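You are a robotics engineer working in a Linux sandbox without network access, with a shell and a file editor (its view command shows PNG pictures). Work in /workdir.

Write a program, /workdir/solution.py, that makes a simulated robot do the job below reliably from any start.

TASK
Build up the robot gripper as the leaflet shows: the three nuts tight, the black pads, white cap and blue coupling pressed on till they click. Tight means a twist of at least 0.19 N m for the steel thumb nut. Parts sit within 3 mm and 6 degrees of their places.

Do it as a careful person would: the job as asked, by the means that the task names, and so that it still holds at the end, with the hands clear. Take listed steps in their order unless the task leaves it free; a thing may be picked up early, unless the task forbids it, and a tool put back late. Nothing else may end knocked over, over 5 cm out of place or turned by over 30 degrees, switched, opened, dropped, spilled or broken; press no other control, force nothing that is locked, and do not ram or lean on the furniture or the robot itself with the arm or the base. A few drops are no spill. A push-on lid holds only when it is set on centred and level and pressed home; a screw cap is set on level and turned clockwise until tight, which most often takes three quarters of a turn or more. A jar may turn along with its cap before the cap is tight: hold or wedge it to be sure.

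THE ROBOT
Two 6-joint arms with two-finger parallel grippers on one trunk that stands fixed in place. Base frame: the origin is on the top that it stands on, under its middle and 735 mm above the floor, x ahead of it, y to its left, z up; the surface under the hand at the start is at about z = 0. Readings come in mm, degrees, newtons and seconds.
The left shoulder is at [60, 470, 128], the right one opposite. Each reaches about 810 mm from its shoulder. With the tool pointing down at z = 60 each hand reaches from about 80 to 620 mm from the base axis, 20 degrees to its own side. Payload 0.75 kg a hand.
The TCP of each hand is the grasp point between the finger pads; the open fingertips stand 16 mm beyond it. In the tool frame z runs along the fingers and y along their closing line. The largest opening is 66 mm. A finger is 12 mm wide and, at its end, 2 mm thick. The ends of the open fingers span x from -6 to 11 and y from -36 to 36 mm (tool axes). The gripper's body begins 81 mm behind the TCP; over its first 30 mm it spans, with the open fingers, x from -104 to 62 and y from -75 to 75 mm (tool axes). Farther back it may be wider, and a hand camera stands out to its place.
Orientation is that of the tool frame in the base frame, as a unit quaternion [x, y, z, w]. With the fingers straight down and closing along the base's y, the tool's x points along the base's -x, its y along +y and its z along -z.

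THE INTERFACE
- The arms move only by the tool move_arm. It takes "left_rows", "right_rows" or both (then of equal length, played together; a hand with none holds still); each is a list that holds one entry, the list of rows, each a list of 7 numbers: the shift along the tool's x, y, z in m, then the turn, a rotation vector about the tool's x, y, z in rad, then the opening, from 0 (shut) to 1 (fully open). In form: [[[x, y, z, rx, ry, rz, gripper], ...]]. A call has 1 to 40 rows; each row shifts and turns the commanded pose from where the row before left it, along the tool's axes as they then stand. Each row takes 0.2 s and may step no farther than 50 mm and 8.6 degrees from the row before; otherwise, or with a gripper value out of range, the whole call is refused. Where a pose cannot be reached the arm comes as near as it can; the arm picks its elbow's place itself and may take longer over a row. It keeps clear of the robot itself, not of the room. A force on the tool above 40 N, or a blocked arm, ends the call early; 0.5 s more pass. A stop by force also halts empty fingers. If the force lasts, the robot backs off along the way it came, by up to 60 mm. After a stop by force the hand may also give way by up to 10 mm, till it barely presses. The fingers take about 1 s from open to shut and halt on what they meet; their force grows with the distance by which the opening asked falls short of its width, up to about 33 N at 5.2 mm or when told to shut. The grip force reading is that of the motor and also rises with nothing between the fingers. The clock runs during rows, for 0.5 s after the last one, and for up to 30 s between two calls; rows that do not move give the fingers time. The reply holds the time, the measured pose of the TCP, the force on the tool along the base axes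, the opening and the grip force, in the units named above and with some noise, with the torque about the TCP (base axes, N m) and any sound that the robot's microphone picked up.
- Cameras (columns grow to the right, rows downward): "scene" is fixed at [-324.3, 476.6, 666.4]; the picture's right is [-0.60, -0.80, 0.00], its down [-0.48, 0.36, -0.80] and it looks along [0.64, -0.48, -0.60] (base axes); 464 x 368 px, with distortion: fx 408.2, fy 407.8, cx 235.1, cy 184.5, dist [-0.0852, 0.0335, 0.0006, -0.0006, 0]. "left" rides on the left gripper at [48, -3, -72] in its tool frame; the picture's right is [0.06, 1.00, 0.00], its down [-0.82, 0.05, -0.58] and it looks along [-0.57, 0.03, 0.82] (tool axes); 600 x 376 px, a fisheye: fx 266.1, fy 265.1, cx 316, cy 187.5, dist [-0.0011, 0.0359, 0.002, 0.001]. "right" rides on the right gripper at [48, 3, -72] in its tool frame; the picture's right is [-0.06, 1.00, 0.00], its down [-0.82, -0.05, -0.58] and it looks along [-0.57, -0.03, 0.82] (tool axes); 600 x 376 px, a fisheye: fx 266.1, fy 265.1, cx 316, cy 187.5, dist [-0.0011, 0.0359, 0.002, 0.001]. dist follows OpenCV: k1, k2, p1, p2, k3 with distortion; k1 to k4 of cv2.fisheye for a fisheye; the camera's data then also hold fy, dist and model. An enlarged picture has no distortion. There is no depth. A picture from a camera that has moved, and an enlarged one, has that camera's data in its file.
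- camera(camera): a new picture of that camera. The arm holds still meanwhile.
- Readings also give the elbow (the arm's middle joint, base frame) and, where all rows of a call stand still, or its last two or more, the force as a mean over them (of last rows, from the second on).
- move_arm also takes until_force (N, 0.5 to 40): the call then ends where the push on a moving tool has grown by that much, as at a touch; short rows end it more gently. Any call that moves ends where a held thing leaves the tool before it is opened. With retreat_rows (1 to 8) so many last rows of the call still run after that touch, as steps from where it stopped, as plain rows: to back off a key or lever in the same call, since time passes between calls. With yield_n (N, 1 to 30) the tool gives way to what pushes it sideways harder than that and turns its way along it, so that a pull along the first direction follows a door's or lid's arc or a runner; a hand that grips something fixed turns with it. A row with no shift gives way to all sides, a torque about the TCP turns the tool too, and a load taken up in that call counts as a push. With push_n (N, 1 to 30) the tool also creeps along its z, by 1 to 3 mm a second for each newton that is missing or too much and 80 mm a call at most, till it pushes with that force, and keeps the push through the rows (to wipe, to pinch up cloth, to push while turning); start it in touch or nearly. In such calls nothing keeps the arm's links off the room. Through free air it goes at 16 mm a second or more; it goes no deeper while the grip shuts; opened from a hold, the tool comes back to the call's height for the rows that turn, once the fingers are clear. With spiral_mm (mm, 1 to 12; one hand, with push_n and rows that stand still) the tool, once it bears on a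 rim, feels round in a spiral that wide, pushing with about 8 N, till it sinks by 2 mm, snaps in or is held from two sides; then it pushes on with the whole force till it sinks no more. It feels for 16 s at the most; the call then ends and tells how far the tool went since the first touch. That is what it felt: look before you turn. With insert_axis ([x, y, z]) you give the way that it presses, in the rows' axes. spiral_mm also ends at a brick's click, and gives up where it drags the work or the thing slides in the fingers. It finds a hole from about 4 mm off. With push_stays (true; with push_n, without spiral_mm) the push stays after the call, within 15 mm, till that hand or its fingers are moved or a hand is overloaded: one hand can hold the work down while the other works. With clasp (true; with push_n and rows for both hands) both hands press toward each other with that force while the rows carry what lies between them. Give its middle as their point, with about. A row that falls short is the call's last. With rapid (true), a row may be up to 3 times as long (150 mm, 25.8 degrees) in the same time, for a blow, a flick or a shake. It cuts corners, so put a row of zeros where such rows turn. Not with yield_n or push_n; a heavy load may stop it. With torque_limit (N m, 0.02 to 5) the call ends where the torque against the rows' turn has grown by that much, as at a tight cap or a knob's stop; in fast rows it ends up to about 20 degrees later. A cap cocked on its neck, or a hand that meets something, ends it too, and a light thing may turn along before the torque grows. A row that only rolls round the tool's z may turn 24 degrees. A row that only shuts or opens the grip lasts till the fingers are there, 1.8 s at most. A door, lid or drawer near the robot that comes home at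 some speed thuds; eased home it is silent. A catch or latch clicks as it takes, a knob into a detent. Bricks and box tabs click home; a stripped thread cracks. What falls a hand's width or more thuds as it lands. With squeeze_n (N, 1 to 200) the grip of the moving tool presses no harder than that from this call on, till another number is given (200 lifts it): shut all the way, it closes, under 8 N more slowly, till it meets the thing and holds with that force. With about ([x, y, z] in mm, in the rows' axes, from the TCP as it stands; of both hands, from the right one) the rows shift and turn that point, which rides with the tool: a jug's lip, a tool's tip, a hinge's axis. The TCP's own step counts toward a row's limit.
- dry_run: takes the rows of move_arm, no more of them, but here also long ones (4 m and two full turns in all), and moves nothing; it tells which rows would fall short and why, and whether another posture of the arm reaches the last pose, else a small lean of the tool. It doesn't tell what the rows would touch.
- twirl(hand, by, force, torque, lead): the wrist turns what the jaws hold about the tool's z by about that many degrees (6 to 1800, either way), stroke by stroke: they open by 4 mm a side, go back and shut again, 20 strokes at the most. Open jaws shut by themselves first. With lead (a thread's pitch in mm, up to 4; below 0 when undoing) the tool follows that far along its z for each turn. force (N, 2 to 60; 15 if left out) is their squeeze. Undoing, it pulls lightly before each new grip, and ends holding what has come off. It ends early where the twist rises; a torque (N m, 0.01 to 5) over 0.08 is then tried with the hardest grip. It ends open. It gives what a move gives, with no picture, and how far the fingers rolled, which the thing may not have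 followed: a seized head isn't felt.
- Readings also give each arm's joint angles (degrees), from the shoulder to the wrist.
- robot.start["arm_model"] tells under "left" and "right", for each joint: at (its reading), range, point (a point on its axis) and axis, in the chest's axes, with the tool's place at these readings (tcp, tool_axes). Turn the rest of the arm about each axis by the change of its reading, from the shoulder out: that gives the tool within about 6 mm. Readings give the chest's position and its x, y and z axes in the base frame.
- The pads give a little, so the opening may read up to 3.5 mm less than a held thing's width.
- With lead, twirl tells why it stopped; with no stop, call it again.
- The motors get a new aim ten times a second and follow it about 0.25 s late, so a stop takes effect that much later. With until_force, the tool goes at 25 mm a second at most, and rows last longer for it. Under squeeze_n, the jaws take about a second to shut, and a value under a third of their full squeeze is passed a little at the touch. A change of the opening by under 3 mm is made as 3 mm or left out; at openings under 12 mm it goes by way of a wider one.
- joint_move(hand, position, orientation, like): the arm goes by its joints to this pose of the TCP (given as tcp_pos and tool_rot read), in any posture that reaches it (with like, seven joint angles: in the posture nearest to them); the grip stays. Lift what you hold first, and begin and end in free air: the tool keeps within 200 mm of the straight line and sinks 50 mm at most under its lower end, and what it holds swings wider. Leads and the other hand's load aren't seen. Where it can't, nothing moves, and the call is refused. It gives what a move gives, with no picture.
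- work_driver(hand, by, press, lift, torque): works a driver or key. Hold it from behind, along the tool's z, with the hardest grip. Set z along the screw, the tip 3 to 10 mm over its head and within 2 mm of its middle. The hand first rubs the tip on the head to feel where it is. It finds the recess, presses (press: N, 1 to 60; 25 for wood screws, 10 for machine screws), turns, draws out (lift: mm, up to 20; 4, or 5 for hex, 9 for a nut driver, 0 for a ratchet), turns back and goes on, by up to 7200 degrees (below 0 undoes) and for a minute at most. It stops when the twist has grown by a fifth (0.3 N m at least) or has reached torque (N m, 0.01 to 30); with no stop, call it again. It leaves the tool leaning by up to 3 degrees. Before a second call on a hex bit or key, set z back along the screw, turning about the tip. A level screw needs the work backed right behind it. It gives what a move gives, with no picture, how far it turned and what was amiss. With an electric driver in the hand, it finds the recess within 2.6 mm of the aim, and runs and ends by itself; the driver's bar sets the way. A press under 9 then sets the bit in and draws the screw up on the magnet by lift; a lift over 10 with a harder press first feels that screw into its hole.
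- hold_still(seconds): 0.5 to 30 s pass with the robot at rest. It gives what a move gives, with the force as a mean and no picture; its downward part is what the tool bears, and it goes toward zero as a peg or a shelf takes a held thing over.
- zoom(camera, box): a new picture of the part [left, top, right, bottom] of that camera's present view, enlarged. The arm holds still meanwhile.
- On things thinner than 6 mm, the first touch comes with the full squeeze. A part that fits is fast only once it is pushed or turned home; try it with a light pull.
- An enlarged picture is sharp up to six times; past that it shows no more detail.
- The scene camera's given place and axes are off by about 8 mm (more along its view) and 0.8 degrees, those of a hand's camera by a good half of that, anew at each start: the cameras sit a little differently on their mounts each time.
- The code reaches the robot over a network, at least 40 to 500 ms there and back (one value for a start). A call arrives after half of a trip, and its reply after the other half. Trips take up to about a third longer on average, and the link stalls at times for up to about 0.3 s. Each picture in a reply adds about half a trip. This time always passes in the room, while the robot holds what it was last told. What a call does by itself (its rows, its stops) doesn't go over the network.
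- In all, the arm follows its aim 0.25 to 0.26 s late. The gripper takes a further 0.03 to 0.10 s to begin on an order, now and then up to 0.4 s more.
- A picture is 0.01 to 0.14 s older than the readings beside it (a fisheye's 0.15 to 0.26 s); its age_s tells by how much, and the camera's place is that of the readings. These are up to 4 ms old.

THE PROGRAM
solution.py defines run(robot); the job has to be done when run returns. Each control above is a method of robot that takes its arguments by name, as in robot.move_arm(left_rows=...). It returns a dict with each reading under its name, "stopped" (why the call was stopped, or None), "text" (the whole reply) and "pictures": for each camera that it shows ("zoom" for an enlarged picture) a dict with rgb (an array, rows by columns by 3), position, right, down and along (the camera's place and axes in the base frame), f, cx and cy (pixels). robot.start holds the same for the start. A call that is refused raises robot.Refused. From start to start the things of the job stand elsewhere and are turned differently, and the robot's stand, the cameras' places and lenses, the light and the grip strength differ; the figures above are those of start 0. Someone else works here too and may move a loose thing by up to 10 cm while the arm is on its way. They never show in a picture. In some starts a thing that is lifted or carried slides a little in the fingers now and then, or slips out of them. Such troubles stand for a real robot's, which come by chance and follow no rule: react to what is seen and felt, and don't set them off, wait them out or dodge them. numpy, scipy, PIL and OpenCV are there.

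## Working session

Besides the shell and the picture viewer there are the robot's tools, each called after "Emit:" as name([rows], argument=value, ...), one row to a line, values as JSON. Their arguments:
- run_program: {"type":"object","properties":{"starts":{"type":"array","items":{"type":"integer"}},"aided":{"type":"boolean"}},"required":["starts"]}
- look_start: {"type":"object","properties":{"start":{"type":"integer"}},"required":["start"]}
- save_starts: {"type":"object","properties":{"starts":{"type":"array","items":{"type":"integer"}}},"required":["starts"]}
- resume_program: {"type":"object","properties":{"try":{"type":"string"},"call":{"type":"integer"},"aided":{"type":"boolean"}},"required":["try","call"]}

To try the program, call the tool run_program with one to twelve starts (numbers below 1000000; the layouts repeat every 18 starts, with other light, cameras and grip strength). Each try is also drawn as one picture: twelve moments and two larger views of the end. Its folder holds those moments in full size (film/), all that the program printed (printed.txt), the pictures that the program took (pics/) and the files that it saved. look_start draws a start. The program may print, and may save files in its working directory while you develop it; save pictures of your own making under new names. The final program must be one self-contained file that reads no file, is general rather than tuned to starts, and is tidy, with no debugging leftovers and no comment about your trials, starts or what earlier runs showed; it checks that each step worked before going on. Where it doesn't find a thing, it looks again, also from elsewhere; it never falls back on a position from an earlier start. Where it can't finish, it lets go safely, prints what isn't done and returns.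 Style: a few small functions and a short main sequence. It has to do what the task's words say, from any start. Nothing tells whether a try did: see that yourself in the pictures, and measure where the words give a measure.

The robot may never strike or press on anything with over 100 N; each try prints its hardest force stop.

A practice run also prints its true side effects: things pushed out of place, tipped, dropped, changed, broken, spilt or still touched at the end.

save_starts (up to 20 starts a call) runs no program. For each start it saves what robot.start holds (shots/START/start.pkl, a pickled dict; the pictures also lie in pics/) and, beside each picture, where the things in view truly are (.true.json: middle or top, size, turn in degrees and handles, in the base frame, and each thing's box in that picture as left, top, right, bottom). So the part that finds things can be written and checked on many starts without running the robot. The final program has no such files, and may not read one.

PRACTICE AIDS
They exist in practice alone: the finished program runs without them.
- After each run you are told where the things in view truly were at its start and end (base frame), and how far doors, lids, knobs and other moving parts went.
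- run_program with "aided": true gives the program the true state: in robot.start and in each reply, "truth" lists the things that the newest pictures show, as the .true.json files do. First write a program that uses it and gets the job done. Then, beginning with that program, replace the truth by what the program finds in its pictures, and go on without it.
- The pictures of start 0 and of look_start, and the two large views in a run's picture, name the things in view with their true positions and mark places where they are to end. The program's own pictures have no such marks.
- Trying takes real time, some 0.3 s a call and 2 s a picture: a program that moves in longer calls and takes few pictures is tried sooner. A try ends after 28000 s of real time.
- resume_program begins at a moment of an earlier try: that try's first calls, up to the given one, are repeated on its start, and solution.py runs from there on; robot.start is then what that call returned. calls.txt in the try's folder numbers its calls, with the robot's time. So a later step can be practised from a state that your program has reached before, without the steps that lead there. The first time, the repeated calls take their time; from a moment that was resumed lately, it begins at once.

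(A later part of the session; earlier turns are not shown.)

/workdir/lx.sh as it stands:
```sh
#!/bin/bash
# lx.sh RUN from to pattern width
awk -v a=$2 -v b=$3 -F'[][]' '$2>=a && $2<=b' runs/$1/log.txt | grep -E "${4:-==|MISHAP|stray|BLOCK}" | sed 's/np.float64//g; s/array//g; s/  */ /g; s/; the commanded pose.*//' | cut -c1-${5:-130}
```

Emit:
run_program(starts=[78,79,80,81,82,83,84,85,86,87,88,89])

```text
start 78: the program ran to its end; ended at 1983 s after 1004 calls; force stops 0; side effects: none; picture: runs/040_start78/film.png
truly, at the start (base frame, mm): base jaw middle [200.0, 237.0, 24.0], turned 10.0 degrees; gripper finger middle [375.0, 58.0, 8.0], turned 42.0 degrees; base jaw middle [431.0, 141.0, 24.0], turned 122.0 degrees; brass dowel middle [109.0, -257.0, 11.0], turned -109.0 degrees; gripper finger middle [135.0, 121.0, 8.0], turned 6.0 degrees; base jaw middle [309.0, 171.0, 24.0], turned -132.0 degrees; brass dowel middle [373.0, -226.0, 11.0], turned -117.0 degrees; gripper finger middle [363.0, 314.0, 8.0], turned -122.0 degrees; ejector spring middle [331.0, -368.0, 13.0], turned -176.0 degrees; ejector star middle [476.0, 286.0, 4.0], turned -70.0 degrees; steel thumb nut middle [150.0, -64.0, 8.0], turned 160.0 degrees; grip pad middle [250.0, -129.0, 8.0], turned 97.0 degrees; steel thumb nut middle [378.0, -88.0, 8.0], turned 121.0 degrees; grip pad middle [159.0, 54.0, 8.0], turned -174.0 degrees; steel thumb nut middle [223.0, 72.0, 8.0], turned -38.0 degrees; grip pad middle [380.0, -270.0, 8.0], turned 92.0 degrees
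truly, at the end (base frame, mm): base jaw middle [258.0, -67.0, 70.0], turned -121.0 degrees; brass dowel middle [328.0, -20.0, 66.0], turned 122.0 degrees; gripper finger middle [332.0, -20.0, 73.0], turned 0.0 degrees; base jaw middle [258.0, 26.0, 70.0], turned 119.0 degrees; brass dowel middle [263.0, 17.0, 66.0], turned -83.0 degrees; gripper finger middle [261.0, 20.0, 73.0], turned 118.0 degrees; base jaw middle [339.0, -20.0, 70.0], turned 0.0 degrees; brass dowel middle [264.0, -57.0, 66.0], turned -102.0 degrees; gripper finger middle [262.0, -61.0, 73.0], turned -120.0 degrees; ejector spring middle [284.0, -21.0, 71.0], turned -133.0 degrees; ejector star middle [289.0, -13.0, 88.0], turned 150.0 degrees; steel thumb nut middle [351.0, -20.0, 85.0], turned 131.0 degrees; grip pad middle [273.0, -43.0, 91.0], turned -147.0 degrees; steel thumb nut middle [252.0, -77.0, 85.0], turned 179.0 degrees; grip pad middle [271.0, 2.0, 91.0], turned 170.0 degrees; steel thumb nut middle [252.0, 37.0, 85.0], turned 106.0 degrees
Setback with a red finger: the part is not where it was
The gripper is built up.

start 79: the program ran to its end; ended at 2411 s after 1161 calls; force stops 0; side effects: none; picture: runs/040_start79/film.png
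truly, at the start (base frame, mm): base jaw middle [220.0, 282.0, 24.0], turned -111.0 degrees; brass dowel middle [470.0, -246.0, 11.0], turned -72.0 degrees; gripper finger middle [410.0, 84.0, 8.0], turned 16.0 degrees; base jaw middle [434.0, -30.0, 24.0], turned -9.0 degrees; brass dowel middle [372.0, 36.0, 11.0], turned -176.0 degrees; gripper finger middle [116.0, 85.0, 8.0], turned 170.0 degrees; base jaw middle [147.0, -13.0, 24.0], turned 114.0 degrees; gripper finger middle [69.0, 165.0, 8.0], turned -178.0 degrees; ejector spring middle [385.0, -174.0, 13.0], turned 60.0 degrees; ejector star middle [243.0, 180.0, 4.0], turned 159.0 degrees; steel thumb nut middle [395.0, -299.0, 8.0], turned 106.0 degrees; grip pad middle [453.0, -291.0, 8.0], turned 135.0 degrees; steel thumb nut middle [233.0, -379.0, 8.0], turned -65.0 degrees; grip pad middle [449.0, -134.0, 8.0], turned 91.0 degrees; steel thumb nut middle [140.0, -86.0, 8.0], turned -43.0 degrees; grip pad middle [346.0, -108.0, 8.0], turned -177.0 degrees
truly, at the end (base frame, mm): base jaw middle [339.0, -20.0, 70.0], turned 0.0 degrees; brass dowel middle [263.0, 17.0, 66.0], turned 31.0 degrees; gripper finger middle [332.0, -20.0, 73.0], turned -2.0 degrees; base jaw middle [258.0, -67.0, 70.0], turned -120.0 degrees; brass dowel middle [328.0, -20.0, 66.0], turned -57.0 degrees; gripper finger middle [261.0, 20.0, 73.0], turned 119.0 degrees; base jaw middle [258.0, 26.0, 70.0], turned 119.0 degrees; brass dowel middle [264.0, -58.0, 66.0], turned 158.0 degrees; gripper finger middle [261.0, -61.0, 73.0], turned -121.0 degrees; ejector spring middle [285.0, -20.0, 71.0], turned 71.0 degrees; ejector star middle [289.0, -14.0, 88.0], turned 150.0 degrees; steel thumb nut middle [252.0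, 37.0, 85.0], turned 134.0 degrees; grip pad middle [271.0, 2.0, 91.0], turned 150.0 degrees; steel thumb nut middle [252.0, -78.0, 85.0], turned -50.0 degrees; grip pad middle [272.0, -43.0, 91.0], turned -131.0 degrees; steel thumb nut middle [351.0, -20.0, 85.0], turned -75.0 degrees
The gripper is built up.

start 80: the program ran to its end; ended at 2302 s after 1059 calls; force stops 0; side effects: none; picture: runs/040_start80/film.png
truly, at the start (base frame, mm): base jaw middle [347.0, -129.0, 24.0], turned -129.0 degrees; brass dowel middle [184.0, -21.0, 11.0], turned 36.0 degrees; gripper finger middle [307.0, 315.0, 8.0], turned -138.0 degrees; base jaw middle [125.0, -1.0, 24.0], turned -144.0 degrees; brass dowel middle [142.0, -314.0, 11.0], turned -178.0 degrees; gripper finger middle [417.0, 295.0, 8.0], turned 46.0 degrees; base jaw middle [337.0, 105.0, 24.0], turned -69.0 degrees; brass dowel middle [347.0, -182.0, 11.0], turned -29.0 degrees; gripper finger middle [188.0, 180.0, 8.0], turned 64.0 degrees; ejector spring middle [126.0, -109.0, 13.0], turned -45.0 degrees; ejector star middle [424.0, 192.0, 4.0], turned -57.0 degrees; steel thumb nut middle [412.0, -225.0, 8.0], turned -42.0 degrees; grip pad middle [277.0, 77.0, 8.0], turned 34.0 degrees; steel thumb nut middle [307.0, -440.0, 8.0], turned 71.0 degrees; grip pad middle [344.0, -301.0, 8.0], turned -171.0 degrees; steel thumb nut middle [417.0, -22.0, 8.0], turned -156.0 degrees
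truly, at the end (base frame, mm): base jaw middle [258.0, -67.0, 70.0], turned -120.0 degrees; brass dowel middle [264.0, 17.0, 66.0], turned 157.0 degrees; gripper finger middle [332.0, -21.0, 73.0], turned 0.0 degrees; base jaw middle [258.0, 26.0, 70.0], turned 120.0 degrees; brass dowel middle [328.0, -20.0, 66.0], turned 138.0 degrees; gripper finger middle [261.0, 20.0, 73.0], turned 120.0 degrees; base jaw middle [339.0, -20.0, 70.0], turned 0.0 degrees; brass dowel middle [264.0, -57.0, 66.0], turned -15.0 degrees; gripper finger middle [261.0, -61.0, 73.0], turned -120.0 degrees; ejector spring middle [284.0, -21.0, 71.0], turned -50.0 degrees; ejector star middle [277.0, -20.0, 88.0], turned -91.0 degrees; steel thumb nut middle [351.0, -20.0, 85.0], turned -29.0 degrees; grip pad middle [272.0, -42.0, 91.0], turned -132.0 degrees; steel thumb nut middle [252.0, 37.0, 85.0], turned 126.0 degrees; grip pad middle [311.0, -21.0, 91.0], turned -29.0 degrees; steel thumb nut middle [252.0, -77.0, 85.0], turned 159.0 degrees
The gripper is built up.

start 81: the program ran to its end; ended at 3774 s after 1662 calls; force stops 2, the hardest at 55 N; side effects: none; picture: runs/040_start81/film.png
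truly, at the start (base frame, mm): base jaw middle [423.0, 244.0, 24.0], turned 108.0 degrees; brass dowel middle [397.0, -14.0, 11.0], turned -92.0 degrees; gripper finger middle [145.0, -53.0, 8.0], turned 85.0 degrees; base jaw middle [368.0, 144.0, 24.0], turned 127.0 degrees; brass dowel middle [284.0, -422.0, 11.0], turned -172.0 degrees; gripper finger middle [201.0, -120.0, 8.0], turned 172.0 degrees; base jaw middle [316.0, 291.0, 24.0], turned -89.0 degrees; brass dowel middle [382.0, -296.0, 11.0], turned -128.0 degrees; gripper finger middle [428.0, 88.0, 8.0], turned 84.0 degrees; ejector spring middle [342.0, -278.0, 13.0], turned 128.0 degrees; ejector star middle [249.0, 130.0, 4.0], turned 95.0 degrees; steel thumb nut middle [158.0, -263.0, 8.0], turned 4.0 degrees; grip pad middle [331.0, -393.0, 8.0], turned 61.0 degrees; steel thumb nut middle [171.0, -411.0, 8.0], turned -80.0 degrees; grip pad middle [347.0, 75.0, 8.0], turned -11.0 degrees; steel thumb nut middle [446.0, -290.0, 8.0], turned -161.0 degrees
truly, at the end (base frame, mm): base jaw middle [339.0, -20.0, 70.0], turned -1.0 degrees; brass dowel middle [328.0, -20.0, 66.0], turned 97.0 degrees; gripper finger middle [261.0, -61.0, 73.0], turned -120.0 degrees; base jaw middle [354.0, 177.0, 24.0], turned 31.0 degrees; brass dowel middle [254.0, 19.0, 57.0], turned -84.0 degrees; gripper finger middle [332.0, -19.0, 73.0], turned -1.0 degrees; base jaw middle [258.0, -67.0, 70.0], turned -121.0 degrees; brass dowel middle [263.0, -57.0, 66.0], turned -98.0 degrees; gripper finger middle [348.0, 172.0, 28.0], turned 32.0 degrees; ejector spring middle [342.0, -278.0, 13.0], turned 128.0 degrees; ejector star middle [249.0, 130.0, 4.0], turned 95.0 degrees; steel thumb nut middle [364.0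, 183.0, 40.0], turned 65.0 degrees; grip pad middle [331.0, -393.0, 8.0], turned 61.0 degrees; steel thumb nut middle [252.0, -77.0, 85.0], turned 12.0 degrees; grip pad middle [347.0, 75.0, 8.0], turned -11.0 degrees; steel thumb nut middle [351.0, -20.0, 85.0], turned -147.0 degrees
Setback with a thumb nut: stopped in row 23 (right hand): the force on the tool passed its limit at 55 N (the readings are from after the stop); the commanded pose is now the measured one
Setback with a thumb nut: the part does not show in its seat
Setback with a thumb nut: the part does not go into its seat
Setback with a thumb nut: something holds the hand back
Setback with a thumb nut: something holds the hand back
Setback with a thumb nut: something holds the hand back
Setback with a thumb nut: the part sits badly in the fingers
Setback with a thumb nut: the part does not show under the fingers
Setback with a thumb nut: the part is not where it was
Setback with a thumb nut: the part is not where it was
Setback with a thumb nut: the part is not where it was
Setback with a thumb nut: the part does not show under the fingers
Setback with a thumb nut: the part does not show under the fingers
Not done: thumb nut 2, spring, yellow star, blue coupling, white cap, black pad 1, black pad 2, black pad 3

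start 82: the program ran to its end; ended at 1992 s after 1005 calls; force stops 0; side effects: none; picture: runs/040_start82/film.png
truly, at the start (base frame, mm): base jaw middle [351.0, -111.0, 24.0], turned -138.0 degrees; brass dowel middle [384.0, 43.0, 11.0], turned -168.0 degrees; gripper finger middle [232.0, 112.0, 8.0], turned 85.0 degrees; base jaw middle [229.0, 318.0, 24.0], turned -156.0 degrees; brass dowel middle [87.0, -171.0, 11.0], turned 144.0 degrees; gripper finger middle [156.0, 210.0, 8.0], turned 134.0 degrees; base jaw middle [141.0, 134.0, 24.0], turned -9.0 degrees; brass dowel middle [431.0, -314.0, 11.0], turned -128.0 degrees; gripper finger middle [307.0, 277.0, 8.0], turned 90.0 degrees; ejector spring middle [319.0, 112.0, 13.0], turned -10.0 degrees; ejector star middle [506.0, 241.0, 4.0], turned 53.0 degrees; steel thumb nut middle [311.0, -364.0, 8.0], turned 82.0 degrees; grip pad middle [152.0, 55.0, 8.0], turned -29.0 degrees; steel thumb nut middle [198.0, -121.0, 8.0], turned -30.0 degrees; grip pad middle [380.0, -246.0, 8.0], turned 72.0 degrees; steel thumb nut middle [390.0, -306.0, 8.0], turned 13.0 degrees
truly, at the end (base frame, mm): base jaw middle [258.0, -67.0, 70.0], turned -120.0 degrees; brass dowel middle [264.0, 17.0, 66.0], turned -169.0 degrees; gripper finger middle [332.0, -20.0, 73.0], turned -1.0 degrees; base jaw middle [339.0, -20.0, 70.0], turned 0.0 degrees; brass dowel middle [263.0, -58.0, 66.0], turned 113.0 degrees; gripper finger middle [262.0, -61.0, 73.0], turned -120.0 degrees; base jaw middle [258.0, 26.0, 70.0], turned 120.0 degrees; brass dowel middle [328.0, -20.0, 66.0], turned -128.0 degrees; gripper finger middle [262.0, 20.0, 73.0], turned 121.0 degrees; ejector spring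 middle [286.0, -20.0, 71.0], turned -120.0 degrees; ejector star middle [277.0, -20.0, 88.0], turned -90.0 degrees; steel thumb nut middle [252.0, 37.0, 85.0], turned 127.0 degrees; grip pad middle [272.0, -43.0, 91.0], turned -167.0 degrees; steel thumb nut middle [351.0, -20.0, 85.0], turned -62.0 degrees; grip pad middle [273.0, 2.0, 91.0], turned 137.0 degrees; steel thumb nut middle [252.0, -77.0, 85.0], turned 23.0 degrees
Setback with a base jaw: stopped in row 5 (left hand): the held thing left the tool; the commanded pose is now the measured one
Setback with a red finger: something holds the hand back
The gripper is built up.

start 83: the program ran to its end; ended at 2613 s after 1168 calls; force stops 0; side effects: none; picture: runs/040_start83/film.png
truly, at the start (base frame, mm): base jaw middle [279.0, 130.0, 24.0], turned -126.0 degrees; brass dowel middle [274.0, 68.0, 11.0], turned -60.0 degrees; gripper finger middle [438.0, 189.0, 8.0], turned -168.0 degrees; base jaw middle [119.0, 216.0, 24.0], turned 81.0 degrees; gripper finger middle [337.0, 176.0, 8.0], turned 91.0 degrees; base jaw middle [154.0, 109.0, 24.0], turned 129.0 degrees; brass dowel middle [172.0, 47.0, 5.0], turned -4.0 degrees; gripper finger middle [200.0, 311.0, 8.0], turned 158.0 degrees; ejector spring middle [466.0, -211.0, 13.0], turned 62.0 degrees; ejector star middle [152.0, 27.0, 4.0], turned 88.0 degrees; steel thumb nut middle [456.0, -413.0, 8.0], turned 1.0 degrees; grip pad middle [268.0, -127.0, 8.0], turned 134.0 degrees; steel thumb nut middle [193.0, -110.0, 8.0], turned -104.0 degrees; grip pad middle [421.0, -13.0, 8.0], turned -90.0 degrees; steel thumb nut middle [352.0, -99.0, 8.0], turned -62.0 degrees; grip pad middle [220.0, -366.0, 8.0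], turned -118.0 degrees
truly, at the end (base frame, mm): base jaw middle [339.0, -20.0, 70.0], turned -1.0 degrees; brass dowel middle [328.0, -20.0, 66.0], turned 47.0 degrees; gripper finger middle [261.0, -61.0, 73.0], turned -121.0 degrees; base jaw middle [258.0, -67.0, 70.0], turned -120.0 degrees; gripper finger middle [261.0, 21.0, 73.0], turned 120.0 degrees; base jaw middle [258.0, 27.0, 70.0], turned 120.0 degrees; brass dowel middle [263.0, -57.0, 66.0], turned 156.0 degrees; gripper finger middle [332.0, -20.0, 73.0], turned -1.0 degrees; ejector spring middle [285.0, -21.0, 71.0], turned 66.0 degrees; ejector star middle [289.0, -27.0, 88.0], turned 30.0 degrees; steel thumb nut middle [252.0, -77.0, 85.0], turned 27.0 degrees; grip pad middle [311.0, -20.0, 91.0], turned -16.0 degrees; steel thumb nut middle [351.0, -20.0, 85.0], turned -126.0 degrees; grip pad middle [271.0, -43.0, 91.0], turned 72.0 degrees; steel thumb nut middle [252.0, 37.0, 85.0], turned 45.0 degrees; grip pad middle [272.0, 3.0, 91.0], turned 174.0 degrees
Setback with a brass dowel: the part does not show under the fingers
Setback with a thumb nut: stopped in row 5 (right hand): the held thing left the tool; the commanded pose is now the measured one
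The gripper is built up.

start 84: the program ran to its end; ended at 2091 s after 1039 calls; force stops 0; side effects: none; picture: runs/040_start84/film.png
truly, at the start (base frame, mm): base jaw middle [281.0, 109.0, 24.0], turned 43.0 degrees; brass dowel middle [363.0, -258.0, 11.0], turned 133.0 degrees; gripper finger middle [74.0, 268.0, 8.0], turned 172.0 degrees; base jaw middle [180.0, 12.0, 24.0], turned -85.0 degrees; brass dowel middle [308.0, -328.0, 11.0], turned 156.0 degrees; gripper finger middle [157.0, 89.0, 8.0], turned -114.0 degrees; base jaw middle [271.0, 284.0, 24.0], turned -105.0 degrees; brass dowel middle [118.0, -36.0, 11.0], turned -163.0 degrees; gripper finger middle [326.0, 211.0, 8.0], turned 73.0 degrees; ejector spring middle [337.0, -110.0, 13.0], turned -45.0 degrees; ejector star middle [397.0, 98.0, 4.0], turned 70.0 degrees; steel thumb nut middle [139.0, -281.0, 8.0], turned 39.0 degrees; grip pad middle [391.0, -184.0, 8.0], turned -17.0 degrees; steel thumb nut middle [490.0, -236.0, 8.0], turned 82.0 degrees; grip pad middle [437.0, -114.0, 8.0], turned 91.0 degrees; steel thumb nut middle [394.0, -121.0, 8.0], turned 160.0 degrees
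truly, at the end (base frame, mm): base jaw middle [258.0, 26.0, 70.0], turned 120.0 degrees; brass dowel middle [328.0, -20.0, 66.0], turned 120.0 degrees; gripper finger middle [332.0, -20.0, 73.0], turned 0.0 degrees; base jaw middle [258.0, -67.0, 70.0], turned -120.0 degrees; brass dowel middle [263.0, -57.0, 66.0], turned -175.0 degrees; gripper finger middle [262.0, 21.0, 73.0], turned 120.0 degrees; base jaw middle [339.0, -20.0, 70.0], turned 0.0 degrees; brass dowel middle [264.0, 17.0, 66.0], turned -135.0 degrees; gripper finger middle [261.0, -61.0, 73.0], turned -119.0 degrees; ejector spring middle [285.0, -19.0, 71.0], turned 60.0 degrees; ejector star middle [289.0, -27.0, 88.0], turned 30.0 degrees; steel thumb nut middle [252.0, 37.0, 85.0], turned 39.0 degrees; grip pad middle [271.0, -43.0, 91.0], turned -88.0 degrees; steel thumb nut middle [252.0, -77.0, 85.0], turned 100.0 degrees; grip pad middle [311.0, -20.0, 91.0], turned -23.0 degrees; steel thumb nut middle [351.0, -20.0, 85.0], turned 159.0 degrees
Setback with a red finger: the part does not show under the fingers
Setback with a spring: the part is not where it was
Setback with a blue coupling: the fingers have not got round the part
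The gripper is built up.

start 85: the program ran to its end; ended at 1506 s after 542 calls; force stops 24, the hardest at 57 N; side effects: none; picture: runs/040_start85/film.png
truly, at the start (base frame, mm): base jaw middle [56.0, 77.0, 24.0], turned 175.0 degrees; brass dowel middle [425.0, -283.0, 11.0], turned 95.0 degrees; gripper finger middle [188.0, 312.0, 8.0], turned -166.0 degrees; base jaw middle [313.0, 141.0, 24.0], turned 158.0 degrees; brass dowel middle [178.0, 64.0, 11.0], turned -31.0 degrees; gripper finger middle [297.0, 73.0, 8.0], turned 19.0 degrees; base jaw middle [438.0, 128.0, 24.0], turned -94.0 degrees; brass dowel middle [149.0, -279.0, 11.0], turned 10.0 degrees; gripper finger middle [407.0, 19.0, 8.0], turned -160.0 degrees; ejector spring middle [325.0, -423.0, 13.0], turned -91.0 degrees; ejector star middle [458.0, 268.0, 4.0], turned 50.0 degrees; steel thumb nut middle [547.0, -309.0, 8.0], turned 80.0 degrees; grip pad middle [445.0, -214.0, 8.0], turned -31.0 degrees; steel thumb nut middle [311.0, -127.0, 8.0], turned -111.0 degrees; grip pad middle [376.0, -400.0, 8.0], turned -106.0 degrees; steel thumb nut middle [406.0, -47.0, 8.0], turned -106.0 degrees
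truly, at the end (base frame, mm): base jaw middle [258.0, -67.0, 70.0], turned -120.0 degrees; brass dowel middle [264.0, -58.0, 66.0], turned 113.0 degrees; gripper finger middle [261.0, 21.0, 74.0], turned 120.0 degrees; base jaw middle [258.0, 27.0, 70.0], turned 120.0 degrees; brass dowel middle [263.0, 18.0, 66.0], turned -17.0 degrees; gripper finger middle [297.0, 73.0, 8.0], turned 19.0 degrees; base jaw middle [339.0, -20.0, 70.0], turned 0.0 degrees; brass dowel middle [328.0, -21.0, 66.0], turned -38.0 degrees; gripper finger middle [332.0, -21.0, 74.0], turned 0.0 degrees; ejector spring middle [325.0, -423.0, 13.0], turned -91.0 degrees; ejector star middle [458.0, 268.0, 4.0], turned 50.0 degrees; steel thumb nut middle [547.0, -309.0, 8.0], turned 80.0 degrees; grip pad middle [445.0, -214.0, 8.0], turned -31.0 degrees; steel thumb nut middle [311.0, -127.0, 8.0], turned -111.0 degrees; grip pad middle [376.0, -400.0, 8.0], turned -106.0 degrees; steel thumb nut middle [406.0, -47.0, 8.0], turned -106.0 degrees
t at 54 N (the readings are from after the stop); the commanded pose is now the measured one
Setback with a red finger: stopped in row 5 (right hand): the force on the tool passed its limit at 44 N (the readings are from after the stop); the commanded pose is now the measured one
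Setback with a red finger: stopped in row 6 (right hand): the force on the tool passed its limit at 46 N (the readings are from after the stop); the commanded pose is now the measured one
Setback with a red finger: stopped in row 5 (right hand): the force on the tool passed its limit at 57 N (the readings are from after the stop); the commanded pose is now the measured one
Setback with a red finger: stopped in row 5 (right hand): the force on the tool passed its limit at 46 N (the readings are from after the stop); the commanded pose is now the measured one
Setback with a red finger: stopped in row 5 (right hand): the force on the tool passed its limit at 51 N (the readings are from after the stop); the commanded pose is now the measured one
Setback with a red finger: stopped in row 5 (right hand): the force on the tool passed its limit at 53 N (the readings are from after the stop); the commanded pose is now the measured one
Setback with a red finger: stopped in row 33 (right hand): the force on the tool passed its limit at 40 N (the readings are from after the stop); the commanded pose is now the measured one
Setback with a red finger: stopped in row 5 (right hand): the force on the tool passed its limit at 47 N (the readings are from after the stop); the commanded pose is now the measured one
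Setback with a red finger: stopped in row 33 (right hand): the force on the tool passed its limit at 40 N (the readings are from after the stop); the commanded pose is now the measured one
Setback with a red finger: stopped in row 6 (right hand): the force on the tool passed its limit at 46 N (the readings are from after the stop); the commanded pose is now the measured one
Setback with a red finger: stopped in row 5 (right hand): the force on the tool passed its limit at 48 N (the readings are from after the stop); the commanded pose is now the measured one
Setback with a red finger: stopped in row 32 (right hand): the force on the tool passed its limit at 40 N (the readings are from after the stop); the commanded pose is now the measured one
Not done: red finger 3, thumb nut 1, thumb nut 2, thumb nut 3, spring, yellow star, blue coupling, white cap, black pad 1, black pad 2, black pad 3

start 86: the program ran to its end; ended at 2200 s after 1114 calls; force stops 0; side effects: none; picture: runs/040_start86/film.png
truly, at the start (base frame, mm): base jaw middle [182.0, -41.0, 24.0], turned -46.0 degrees; brass dowel middle [458.0, 13.0, 11.0], turned -7.0 degrees; gripper finger middle [336.0, 188.0, 8.0], turned 89.0 degrees; base jaw middle [193.0, 232.0, 24.0], turned -32.0 degrees; brass dowel middle [396.0, -180.0, 11.0], turned -140.0 degrees; gripper finger middle [188.0, 316.0, 8.0], turned -139.0 degrees; base jaw middle [237.0, 115.0, 24.0], turned 118.0 degrees; gripper finger middle [330.0, 115.0, 8.0], turned 11.0 degrees; ejector spring middle [478.0, -38.0, 13.0], turned 45.0 degrees; ejector star middle [436.0, 90.0, 4.0], turned -17.0 degrees; steel thumb nut middle [270.0, -376.0, 8.0], turned -120.0 degrees; grip pad middle [404.0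, 69.0, 8.0], turned 34.0 degrees; steel thumb nut middle [164.0, -240.0, 8.0], turned 179.0 degrees; grip pad middle [168.0, 60.0, 8.0], turned 70.0 degrees; steel thumb nut middle [236.0, -122.0, 8.0], turned -34.0 degrees; grip pad middle [356.0, -106.0, 8.0], turned 47.0 degrees
truly, at the end (base frame, mm): base jaw middle [258.0, -66.0, 70.0], turned -120.0 degrees; brass dowel middle [328.0, -20.0, 66.0], turned -6.0 degrees; gripper finger middle [261.0, 20.0, 73.0], turned 118.0 degrees; base jaw middle [339.0, -20.0, 70.0], turned 0.0 degrees; brass dowel middle [263.0, 17.0, 66.0], turned -84.0 degrees; gripper finger middle [261.0, -61.0, 73.0], turned -121.0 degrees; base jaw middle [258.0, 27.0, 70.0], turned 119.0 degrees; gripper finger middle [332.0, -20.0, 73.0], turned 0.0 degrees; ejector spring middle [284.0, -20.0, 71.0], turned 55.0 degrees; ejector star middle [277.0, -20.0, 88.0], turned -91.0 degrees; steel thumb nut middle [252.0, -77.0, 85.0], turned -106.0 degrees; grip pad middle [271.0, 2.0, 91.0], turned 77.0 degrees; steel thumb nut middle [351.0, -20.0, 85.0], turned 162.0 degrees; grip pad middle [272.0, -43.0, 91.0], turned 60.0 degrees; steel thumb nut middle [252.0, 37.0, 85.0], turned -36.0 degrees; grip pad middle [311.0, -20.0, 91.0], turned -18.0 degrees
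Setback with a red finger: the part does not show under the fingers
The gripper is built up.

start 87: the program ran to its end; ended at 2344 s after 1184 calls; force stops 10, the hardest at 63 N; side effects: none; picture: runs/040_start87/film.png
truly, at the start (base frame, mm): base jaw middle [147.0, -77.0, 24.0], turned -86.0 degrees; brass dowel middle [227.0, 196.0, 11.0], turned 20.0 degrees; gripper finger middle [138.0, 356.0, 8.0], turned 163.0 degrees; base jaw middle [85.0, 281.0, 24.0], turned -124.0 degrees; brass dowel middle [236.0, -342.0, 11.0], turned -164.0 degrees; gripper finger middle [263.0, 219.0, 8.0], turned 90.0 degrees; base jaw middle [116.0, 48.0, 24.0], turned 7.0 degrees; brass dowel middle [266.0, -87.0, 11.0], turned -42.0 degrees; gripper finger middle [61.0, 110.0, 8.0], turned 30.0 degrees; ejector spring middle [383.0, -100.0, 13.0], turned 149.0 degrees; ejector star middle [346.0, 240.0, 4.0], turned 131.0 degrees; steel thumb nut middle [416.0, -215.0, 8.0], turned 118.0 degrees; grip pad middle [442.0, 162.0, 8.0], turned -88.0 degrees; steel thumb nut middle [395.0, 112.0, 8.0], turned 74.0 degrees; grip pad middle [414.0, -154.0, 8.0], turned 166.0 degrees; steel thumb nut middle [355.0, -40.0, 8.0], turned 71.0 degrees
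truly, at the end (base frame, mm): base jaw middle [258.0, -17.0, 70.0], turned -120.0 degrees; brass dowel middle [263.0, 67.0, 66.0], turned 23.0 degrees; gripper finger middle [261.0, -11.0, 73.0], turned -119.0 degrees; base jaw middle [339.0, 30.0, 70.0], turned 0.0 degrees; brass dowel middle [328.0, 30.0, 66.0], turned 1.0 degrees; gripper finger middle [261.0, 71.0, 73.0], turned 120.0 degrees; base jaw middle [258.0, 77.0, 70.0], turned 120.0 degrees; brass dowel middle [263.0, -7.0, 66.0], turned -40.0 degrees; gripper finger middle [332.0, 30.0, 73.0], turned 0.0 degrees; ejector spring middle [284.0, 29.0, 71.0], turned 158.0 degrees; ejector star middle [289.0, 37.0, 88.0], turned 150.0 degrees; steel thumb nut middle [252.0, -27.0, 85.0], turned 132.0 degrees; grip pad middle [271.0, 7.0, 91.0], turned -150.0 degrees; steel thumb nut middle [351.0, 30.0, 85.0], turned 45.0 degrees; grip pad middle [272.0, 53.0, 91.0], turned -180.0 degrees; steel thumb nut middle [252.0, 87.0, 85.0], turned 24.0 degrees
Setback with a thumb nut: something holds the hand back
Setback with a thumb nut: stopped in row 5 (left hand): the force on the tool passed its limit at 57 N (the readings are from after the stop); the commanded pose is now the measured one
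Setback with a thumb nut: stopped in row 5 (left hand): the force on the tool passed its limit at 63 N (the readings are from after the stop); the commanded pose is now the measured one
Setback with a thumb nut: stopped in row 3 (left hand): the force on the tool passed its limit at 57 N (the readings are from after the stop); the commanded pose is now the measured one
Setback with a thumb nut: stopped in row 3 (left hand): the force on the tool passed its limit at 45 N (the readings are from after the stop); the commanded pose is now the measured one
Setback with a thumb nut: stopped in row 5 (left hand): the force on the tool passed its limit at 60 N (the readings are from after the stop); the commanded pose is now the measured one
Setback with a thumb nut: stopped in row 4 (left hand): the force on the tool passed its limit at 63 N (the readings are from after the stop); the commanded pose is now the measured one
Setback with a thumb nut: stopped in row 5 (left hand): the force on the tool passed its limit at 54 N (the readings are from after the stop); the commanded pose is now the measured one
Setback with a thumb nut: stopped in row 5 (left hand): the force on the tool passed its limit at 57 N (the readings are from after the stop); the commanded pose is now the measured one
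Setback with a thumb nut: stopped in row 5 (left hand): the force on the tool passed its limit at 50 N (the readings are from after the stop); the commanded pose is now the measured one
Setback with a thumb nut: stopped in row 5 (left hand): the force on the tool passed its limit at 40 N (the readings are from after the stop); the commanded pose is now the measured one
Setback with a spring: the part does not go into its seat
The gripper is built up.

start 88: the program ran to its end; ended at 2199 s after 1016 calls; force stops 0; side effects: none; picture: runs/040_start88/film.png
truly, at the start (base frame, mm): base jaw middle [294.0, 226.0, 24.0], turned -156.0 degrees; brass dowel middle [153.0, -49.0, 11.0], turned 53.0 degrees; gripper finger middle [273.0, -121.0, 8.0], turned -28.0 degrees; base jaw middle [409.0, 229.0, 24.0], turned 118.0 degrees; brass dowel middle [440.0, -182.0, 11.0], turned -153.0 degrees; gripper finger middle [366.0, -144.0, 8.0], turned 116.0 degrees; base jaw middle [413.0, 104.0, 24.0], turned 150.0 degrees; brass dowel middle [186.0, -66.0, 11.0], turned 71.0 degrees; gripper finger middle [208.0, 80.0, 8.0], turned 132.0 degrees; ejector spring middle [98.0, -168.0, 13.0], turned -49.0 degrees; ejector star middle [70.0, 296.0, 4.0], turned -83.0 degrees; steel thumb nut middle [452.0, -251.0, 8.0], turned 116.0 degrees; grip pad middle [404.0, -63.0, 8.0], turned -56.0 degrees; steel thumb nut middle [88.0, -254.0, 8.0], turned -128.0 degrees; grip pad middle [136.0, 4.0, 8.0], turned -103.0 degrees; steel thumb nut middle [336.0, -344.0, 8.0], turned 32.0 degrees
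truly, at the end (base frame, mm): base jaw middle [258.0, -67.0, 70.0], turned -120.0 degrees; brass dowel middle [264.0, -57.0, 66.0], turned 39.0 degrees; gripper finger middle [262.0, -61.0, 73.0], turned -120.0 degrees; base jaw middle [339.0, -20.0, 70.0], turned -1.0 degrees; brass dowel middle [263.0, 17.0, 66.0], turned -91.0 degrees; gripper finger middle [332.0, -21.0, 73.0], turned 0.0 degrees; base jaw middle [258.0, 26.0, 70.0], turned 119.0 degrees; brass dowel middle [328.0, -20.0, 66.0], turned 58.0 degrees; gripper finger middle [262.0, 20.0, 73.0], turned 119.0 degrees; ejector spring middle [286.0, -20.0, 71.0], turned -35.0 degrees; ejector star middle [289.0, -14.0, 88.0], turned 151.0 degrees; steel thumb nut middle [351.0, -20.0, 85.0], turned 103.0 degrees; grip pad middle [272.0, -43.0, 91.0], turned -79.0 degrees; steel thumb nut middle [252.0, 37.0, 85.0], turned -144.0 degrees; grip pad middle [272.0, 2.0, 91.0], turned 88.0 degrees; steel thumb nut middle [252.0, -77.0, 85.0], turned 46.0 degrees
The gripper is built up.

start 89: the program ran to its end; ended at 2220 s after 1050 calls; force stops 0; side effects: none; picture: runs/040_start89/film.png
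truly, at the start (base frame, mm): base jaw middle [332.0, 303.0, 24.0], turned -4.0 degrees; brass dowel middle [271.0, -121.0, 11.0], turned -139.0 degrees; gripper finger middle [205.0, 131.0, 8.0], turned 103.0 degrees; base jaw middle [93.0, -13.0, 24.0], turned -71.0 degrees; brass dowel middle [399.0, -302.0, 11.0], turned -96.0 degrees; gripper finger middle [390.0, 55.0, 8.0], turned 151.0 degrees; base jaw middle [165.0, 35.0, 24.0], turned 176.0 degrees; brass dowel middle [390.0, -246.0, 11.0], turned -76.0 degrees; gripper finger middle [208.0, 301.0, 8.0], turned -147.0 degrees; ejector spring middle [190.0, -65.0, 13.0], turned -17.0 degrees; ejector star middle [346.0, 174.0, 4.0], turned 9.0 degrees; steel thumb nut middle [430.0, -135.0, 8.0], turned 12.0 degrees; grip pad middle [471.0, -348.0, 8.0], turned -106.0 degrees; steel thumb nut middle [140.0, -126.0, 8.0], turned 12.0 degrees; grip pad middle [274.0, -352.0, 8.0], turned 122.0 degrees; steel thumb nut middle [49.0, -291.0, 8.0], turned -21.0 degrees
truly, at the end (base frame, mm): base jaw middle [258.0, -67.0, 70.0], turned -120.0 degrees; brass dowel middle [328.0, -20.0, 66.0], turned -36.0 degrees; gripper finger middle [332.0, -20.0, 73.0], turned -1.0 degrees; base jaw middle [339.0, -20.0, 70.0], turned -1.0 degrees; brass dowel middle [264.0, -57.0, 66.0], turned -67.0 degrees; gripper finger middle [261.0, 20.0, 73.0], turned 119.0 degrees; base jaw middle [258.0, 26.0, 70.0], turned 120.0 degrees; brass dowel middle [263.0, 17.0, 66.0], turned 0.0 degrees; gripper finger middle [262.0, -61.0, 73.0], turned -120.0 degrees; ejector spring middle [284.0, -21.0, 71.0], turned 166.0 degrees; ejector star middle [289.0, -27.0, 88.0], turned 30.0 degrees; steel thumb nut middle [252.0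, -77.0, 85.0], turned 9.0 degrees; grip pad middle [271.0, 2.0, 91.0], turned 165.0 degrees; steel thumb nut middle [351.0, -20.0, 85.0], turned -20.0 degrees; grip pad middle [311.0, -20.0, 91.0], turned -34.0 degrees; steel thumb nut middle [252.0, 37.0, 85.0], turned -10.0 degrees
Setback with a yellow star: the part does not show under the fingers
The gripper is built up.
```

```bash
cd /workdir && ./lx.sh 040_start81 0 900 "==|MISHAP|STOP|TEXT|CHECKPOINT [0-9]+ " 150 | grep -v "CHECKPOINT" | head -50
```

```text
[67] == base jaw base jaw 2 left 29 [373.84 141.16 24.77]
[96] == base jaw base jaw 1 left 53 [428.62 241.04 23.94]
[120] == base jaw base jaw 3 left 56 [322.98 288.76 22.9 ]
[143] == brass dowel brass dowel 3 right 22 [ 385.24 -299.12 10.83]
[170] == brass dowel brass dowel 2 right 25 [ 285.67 -423.76 10.56]
[201] == brass dowel brass dowel 1 right 29 [402.1 -17.77 11.05]
[234] == red finger red finger 2 left 1 [434.9 84.18 6.46]
[271] == red finger red finger 1 right 4 [ 204.92 -121.29 7.37]
[302] == red finger red finger 3 left 33 [149.58 -54.65 5.65]
[331] == thumb nut thumb nut 1 right 1 [ 449. -293.76 7.84]
[460] == thumb nut thumb nut 2 right 6 [ 160.81 -264.59 7.52]
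[580] STOP move_arm stopped in row 23 (right hand): the force on the tool passed its limit at 55 N (the readings are from after the stop)
[580] MISHAP stopped in row 23 (right hand): the force on the tool passed its limit at 55 N (the readings are from after the stop)
[590] MISHAP the part does not show in its seat
[598] == thumb nut thumb nut 2 left 12 [266.91 38.43 94.73]
[677] MISHAP the part does not go into its seat
[681] STOP move_arm stopped in row 7 (left hand): the force on the tool passed its limit at 40 N (the readings are from after the stop)
[690] == thumb nut None right 177 [ 173.04 -412.04 8.03]
[698] TEXT right hand out of reach, approached as far as the arm can: row 4 (row 4: the arm would meet the robot's body; short by 9.0 mm and 1.0 degre
[699] TEXT right hand out of reach, approached as far as the arm can: row 4 (row 4: the arm would meet the robot's body; short by 10.0 mm and 1.0 degr
[700] TEXT right hand out of reach, approached as far as the arm can: row 1 (row 1: the arm would meet the robot's body; short by 25.0 mm and 3.0 degr
[700] MISHAP something holds the hand back
[702] TEXT right hand out of reach, approached as far as the arm can: row 1 (row 1: the arm would meet the robot's body; short by 8.0 mm and 0.0 degre
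[709] == thumb nut None right 177 [ 173.1 -412.24 7.72]
[716] TEXT right hand out of reach, approached as far as the arm can: row 4 (row 4: the arm would meet the robot's body; short by 7.0 mm and 1.0 degre
[717] TEXT right hand out of reach, approached as far as the arm can: row 4 (row 4: the arm would meet the robot's body; short by 7.0 mm and 1.0 degre
[718] MISHAP something holds the hand back
[727] == thumb nut None right 177 [ 172.56 -411.82 10.55]
[733] TEXT right hand out of reach, approached as far as the arm can: row 4 (row 4: the arm would meet the robot's body; short by 4.0 mm and 1.0 degre
[734] TEXT right hand out of reach, approached as far as the arm can: row 4 (row 4: the arm would meet the robot's body; short by 8.0 mm and 1.0 degre
[735] TEXT right hand out of reach, approached as far as the arm can: row 1 (row 1: the arm would meet the robot's body; short by 14.0 mm and 2.0 degr
[735] MISHAP something holds the hand back
[744] == thumb nut None right 180 [ 172.61 -412.3 7.94]
[757] MISHAP the part sits badly in the fingers
[771] == thumb nut None right 278 [ 430. -100. 12.8]
[789] == thumb nut thumb nut 3 right 0 [ 390. -240. 7.5]
```

```bash
cd /workdir && ./lx.sh 040_start85 0 900 "==|MISHAP|TEXT" 150 | head -40
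```

```text
[71] == base jaw base jaw 2 left 29 [310.98 143.2 22.98]
[99] == base jaw base jaw 3 right 31 [55.61 77.9 22.74]
[140] == base jaw base jaw 1 left 44 [435.65 130.78 24. ]
[168] == brass dowel brass dowel 2 left 23 [176.56 65.84 10.44]
[205] == brass dowel brass dowel 3 right 22 [ 427.79 -277.57 10.67]
[233] == brass dowel brass dowel 1 right 31 [ 150.06 -279.34 10.55]
[261] == red finger red finger 2 left 15 [184.83 312.29 7.15]
[300] == red finger red finger 1 left 32 [405.55 22.87 6.5 ]
[332] == red finger red finger 3 right 146 [296.04 73.87 6. ]
[337] MISHAP stopped in row 5 (right hand): the force on the tool passed its limit at 51 N (the readings are from after the stop)
[342] == red finger red finger 3 right 146 [296.04 73.87 6. ]
[346] MISHAP stopped in row 5 (right hand): the force on the tool passed its limit at 51 N (the readings are from after the stop)
[351] == red finger red finger 3 right 146 [296.04 73.87 6. ]
[354] MISHAP stopped in row 33 (right hand): the force on the tool passed its limit at 40 N (the readings are from after the stop)
[359] == red finger red finger 3 right 146 [296.04 73.87 6. ]
[363] MISHAP stopped in row 5 (right hand): the force on the tool passed its limit at 45 N (the readings are from after the stop)
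[368] == red finger red finger 3 right 146 [296.04 73.87 6. ]
[372] MISHAP stopped in row 5 (right hand): the force on the tool passed its limit at 56 N (the readings are from after the stop)
[377] == red finger red finger 3 right 146 [296.04 73.87 6. ]
[381] MISHAP stopped in row 6 (right hand): the force on the tool passed its limit at 54 N (the readings are from after the stop)
[386] == red finger red finger 3 right 146 [296.04 73.87 6. ]
[390] MISHAP stopped in row 5 (right hand): the force on the tool passed its limit at 45 N (the readings are from after the stop)
[395] == red finger red finger 3 right 146 [296.04 73.87 6. ]
[398] MISHAP stopped in row 32 (right hand): the force on the tool passed its limit at 40 N (the readings are from after the stop)
[403] == red finger red finger 3 right 146 [296.04 73.87 6. ]
[407] MISHAP stopped in row 5 (right hand): the force on the tool passed its limit at 42 N (the readings are from after the stop)
[412] == red finger red finger 3 right 146 [296.04 73.87 6. ]
[416] MISHAP stopped in row 5 (right hand): the force on the tool passed its limit at 42 N (the readings are from after the stop)
[421] == red finger red finger 3 right 146 [296.04 73.87 6. ]
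[425] MISHAP stopped in row 5 (right hand): the force on the tool passed its limit at 42 N (the readings are from after the stop)
[430] == red finger red finger 3 right 146 [296.04 73.87 6. ]
[434] MISHAP stopped in row 6 (right hand): the force on the tool passed its limit at 54 N (the readings are from after the stop)
[439] == red finger red finger 3 right 146 [296.04 73.87 6. ]
[443] MISHAP stopped in row 5 (right hand): the force on the tool passed its limit at 44 N (the readings are from after the stop)
[448] == red finger red finger 3 right 146 [296.04 73.87 6. ]
[452] MISHAP stopped in row 6 (right hand): the force on the tool passed its limit at 46 N (the readings are from after the stop)
[457] == red finger red finger 3 right 146 [296.04 73.87 6. ]
[461] MISHAP stopped in row 5 (right hand): the force on the tool passed its limit at 57 N (the readings are from after the stop)
[466] == red finger red finger 3 right 146 [296.04 73.87 6. ]
[470] MISHAP stopped in row 5 (right hand): the force on the tool passed its limit at 46 N (the readings are from after the stop)
```

```bash
cd /workdir && ./lx.sh 040_start87 400 900 "==|MISHAP|TEXT" 150 | head -40
```

```text
[514] == thumb nut thumb nut 3 right 0 [ 420.85 -208.75 7.35]
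[624] == thumb nut thumb nut 2 left 85 [357.73 -35.48 7.82]
[631] MISHAP something holds the hand back
[633] MISHAP stopped in row 5 (left hand): the force on the tool passed its limit at 57 N (the readings are from after the stop)
[635] MISHAP stopped in row 5 (left hand): the force on the tool passed its limit at 63 N (the readings are from after the stop)
[637] MISHAP stopped in row 3 (left hand): the force on the tool passed its limit at 57 N (the readings are from after the stop)
[639] MISHAP stopped in row 3 (left hand): the force on the tool passed its limit at 45 N (the readings are from after the stop)
[641] MISHAP stopped in row 5 (left hand): the force on the tool passed its limit at 60 N (the readings are from after the stop)
[643] MISHAP stopped in row 4 (left hand): the force on the tool passed its limit at 63 N (the readings are from after the stop)
[646] MISHAP stopped in row 5 (left hand): the force on the tool passed its limit at 54 N (the readings are from after the stop)
[649] MISHAP stopped in row 5 (left hand): the force on the tool passed its limit at 57 N (the readings are from after the stop)
[652] MISHAP stopped in row 5 (left hand): the force on the tool passed its limit at 50 N (the readings are from after the stop)
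[654] MISHAP stopped in row 5 (left hand): the force on the tool passed its limit at 40 N (the readings are from after the stop)
[659] == thumb nut None right 81 [357.73 -35.48 7.82]
[681] == thumb nut thumb nut 2 left 1 [130. 60. 7.5]
[822] == spring spring right 15 [386.16 -95.99 12.04]
```

```bash
cd /workdir && ./lx.sh 040_start85 326 347 "." 190; cat sh.py; python3 sh.py 040_start85 332-346
```

```text
[326] lower 13.0 [-0.85 -1. 11.21 0.15 0.29] [2.9, -4.7, -2.0] False
[327] lower 9.0 [-0.64 -1.5 7.2 0.09 0.25] [6.6, -13.7, 2.4] False
[328] lower 5.0 [-1.07 -0.55 2.91 0.18 0.31] [8.5, -16.3, 0.4] False
[329] lower -1.5 [-0.83 -1.29 0.19 0.01 0.21] [6.1, -11.4, 3.0] False
[329] CHECKPOINT 7i t 700.7 574.6 cpu 145 mem 219 06:48:03
[332] body [-0.23 0.13 -0.48 -0.04 0.19 -0.36] 0.81
[332] inspect [-0.12 -0.59 -0. 0.01 -0.18 0.44] 0.89 0.67 18
[332] record base jaw 1 [ 0.37 -0.48 0. 0.01 -0. 1.97] 0.79
[332] record brass dowel 1 [ 0.3 -0.2 -0. -0. -0. -1.2] 0.0
[332] record red finger 1 [ 0.45 -0.61 0. -0. -0.01 0.22] 0.89
[332] CHECKPOINT 8 t 703.4 574.6 cpu 146 mem 219 06:48:07
[332] == red finger red finger 3 right 146 [296.04 73.87 6. ]
[335] patch 335 [309. 87.] 195 red finger 0.81 0.16 ((0.96), 0.43, 1.0)
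[335] seen 0.99 [296.04 73.87 6. ] right cost 146 g34 w22 take 104 tilt 16 open 8 put 8 tilt 16 open 12
[337] STOP move_arm stopped in row 5 (right hand): the force on the tool passed its limit at 51 N (the readings are from after the stop)
[337] MISHAP stopped in row 5 (right hand): the force on the tool passed its limit at 51 N (the readings are from after the stop)
[342] patch 342 [300. 77.] 1606 red finger 0.86 0.91 ((0.79), 0.56, 1.0)
[342] patch 342 [408. -46.] 911 thumb nut 0.92 1.0 ((0.7), 1.52, 1.0)
[342] patch 342 [138. 191.] 90 spring 0.22 None ((0.15), 1.12, 0.99)
[342] patch 342 [151. 22.] 255 white cap 0.82 1.0 ((0.77), 1.58, 1.0)
[342] == red finger red finger 3 right 146 [296.04 73.87 6. ]
[344] patch 344 [309. 87.] 181 red finger 0.86 0.16 ((0.97), 0.43, 1.0)
[344] patch 344 [405. 247.] 96 yellow star 0.83 0.05 ((0.98), 0.68, 1.0)
[344] seen 0.99 [296.04 73.87 6. ] right cost 146 g34 w22 take 104 tilt 16 open 8 put 8 tilt 16 open 12
[346] STOP move_arm stopped in row 5 (right hand): the force on the tool passed its limit at 51 N (the readings are from after the stop)
[346] MISHAP stopped in row 5 (right hand): the force on the tool passed its limit at 51 N (the readings are from after the stop)
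from devlib import *
run=sys.argv[1]; a=sys.argv[2:]
only=set()
for x in a:
    if '-' in x: p,q=map(int,x.split('-')); only|=set(range(p,q+1))
    else: only.add(int(x))
vs=views_of(run,only=only); print([v.n for v in vs])
ims=[cv2.putText(np.ascontiguousarray(np.uint8(255*(v.rgb[:,:,::-1]/255.)**0.75)),str(v.n),(10,40),0,1.3,(0,255,255),2) for v in vs]
mont(ims,'v/a.png',min(4,len(ims)),0.6 if len(ims)>2 else 0.9)
[332, 335, 342, 344]
```

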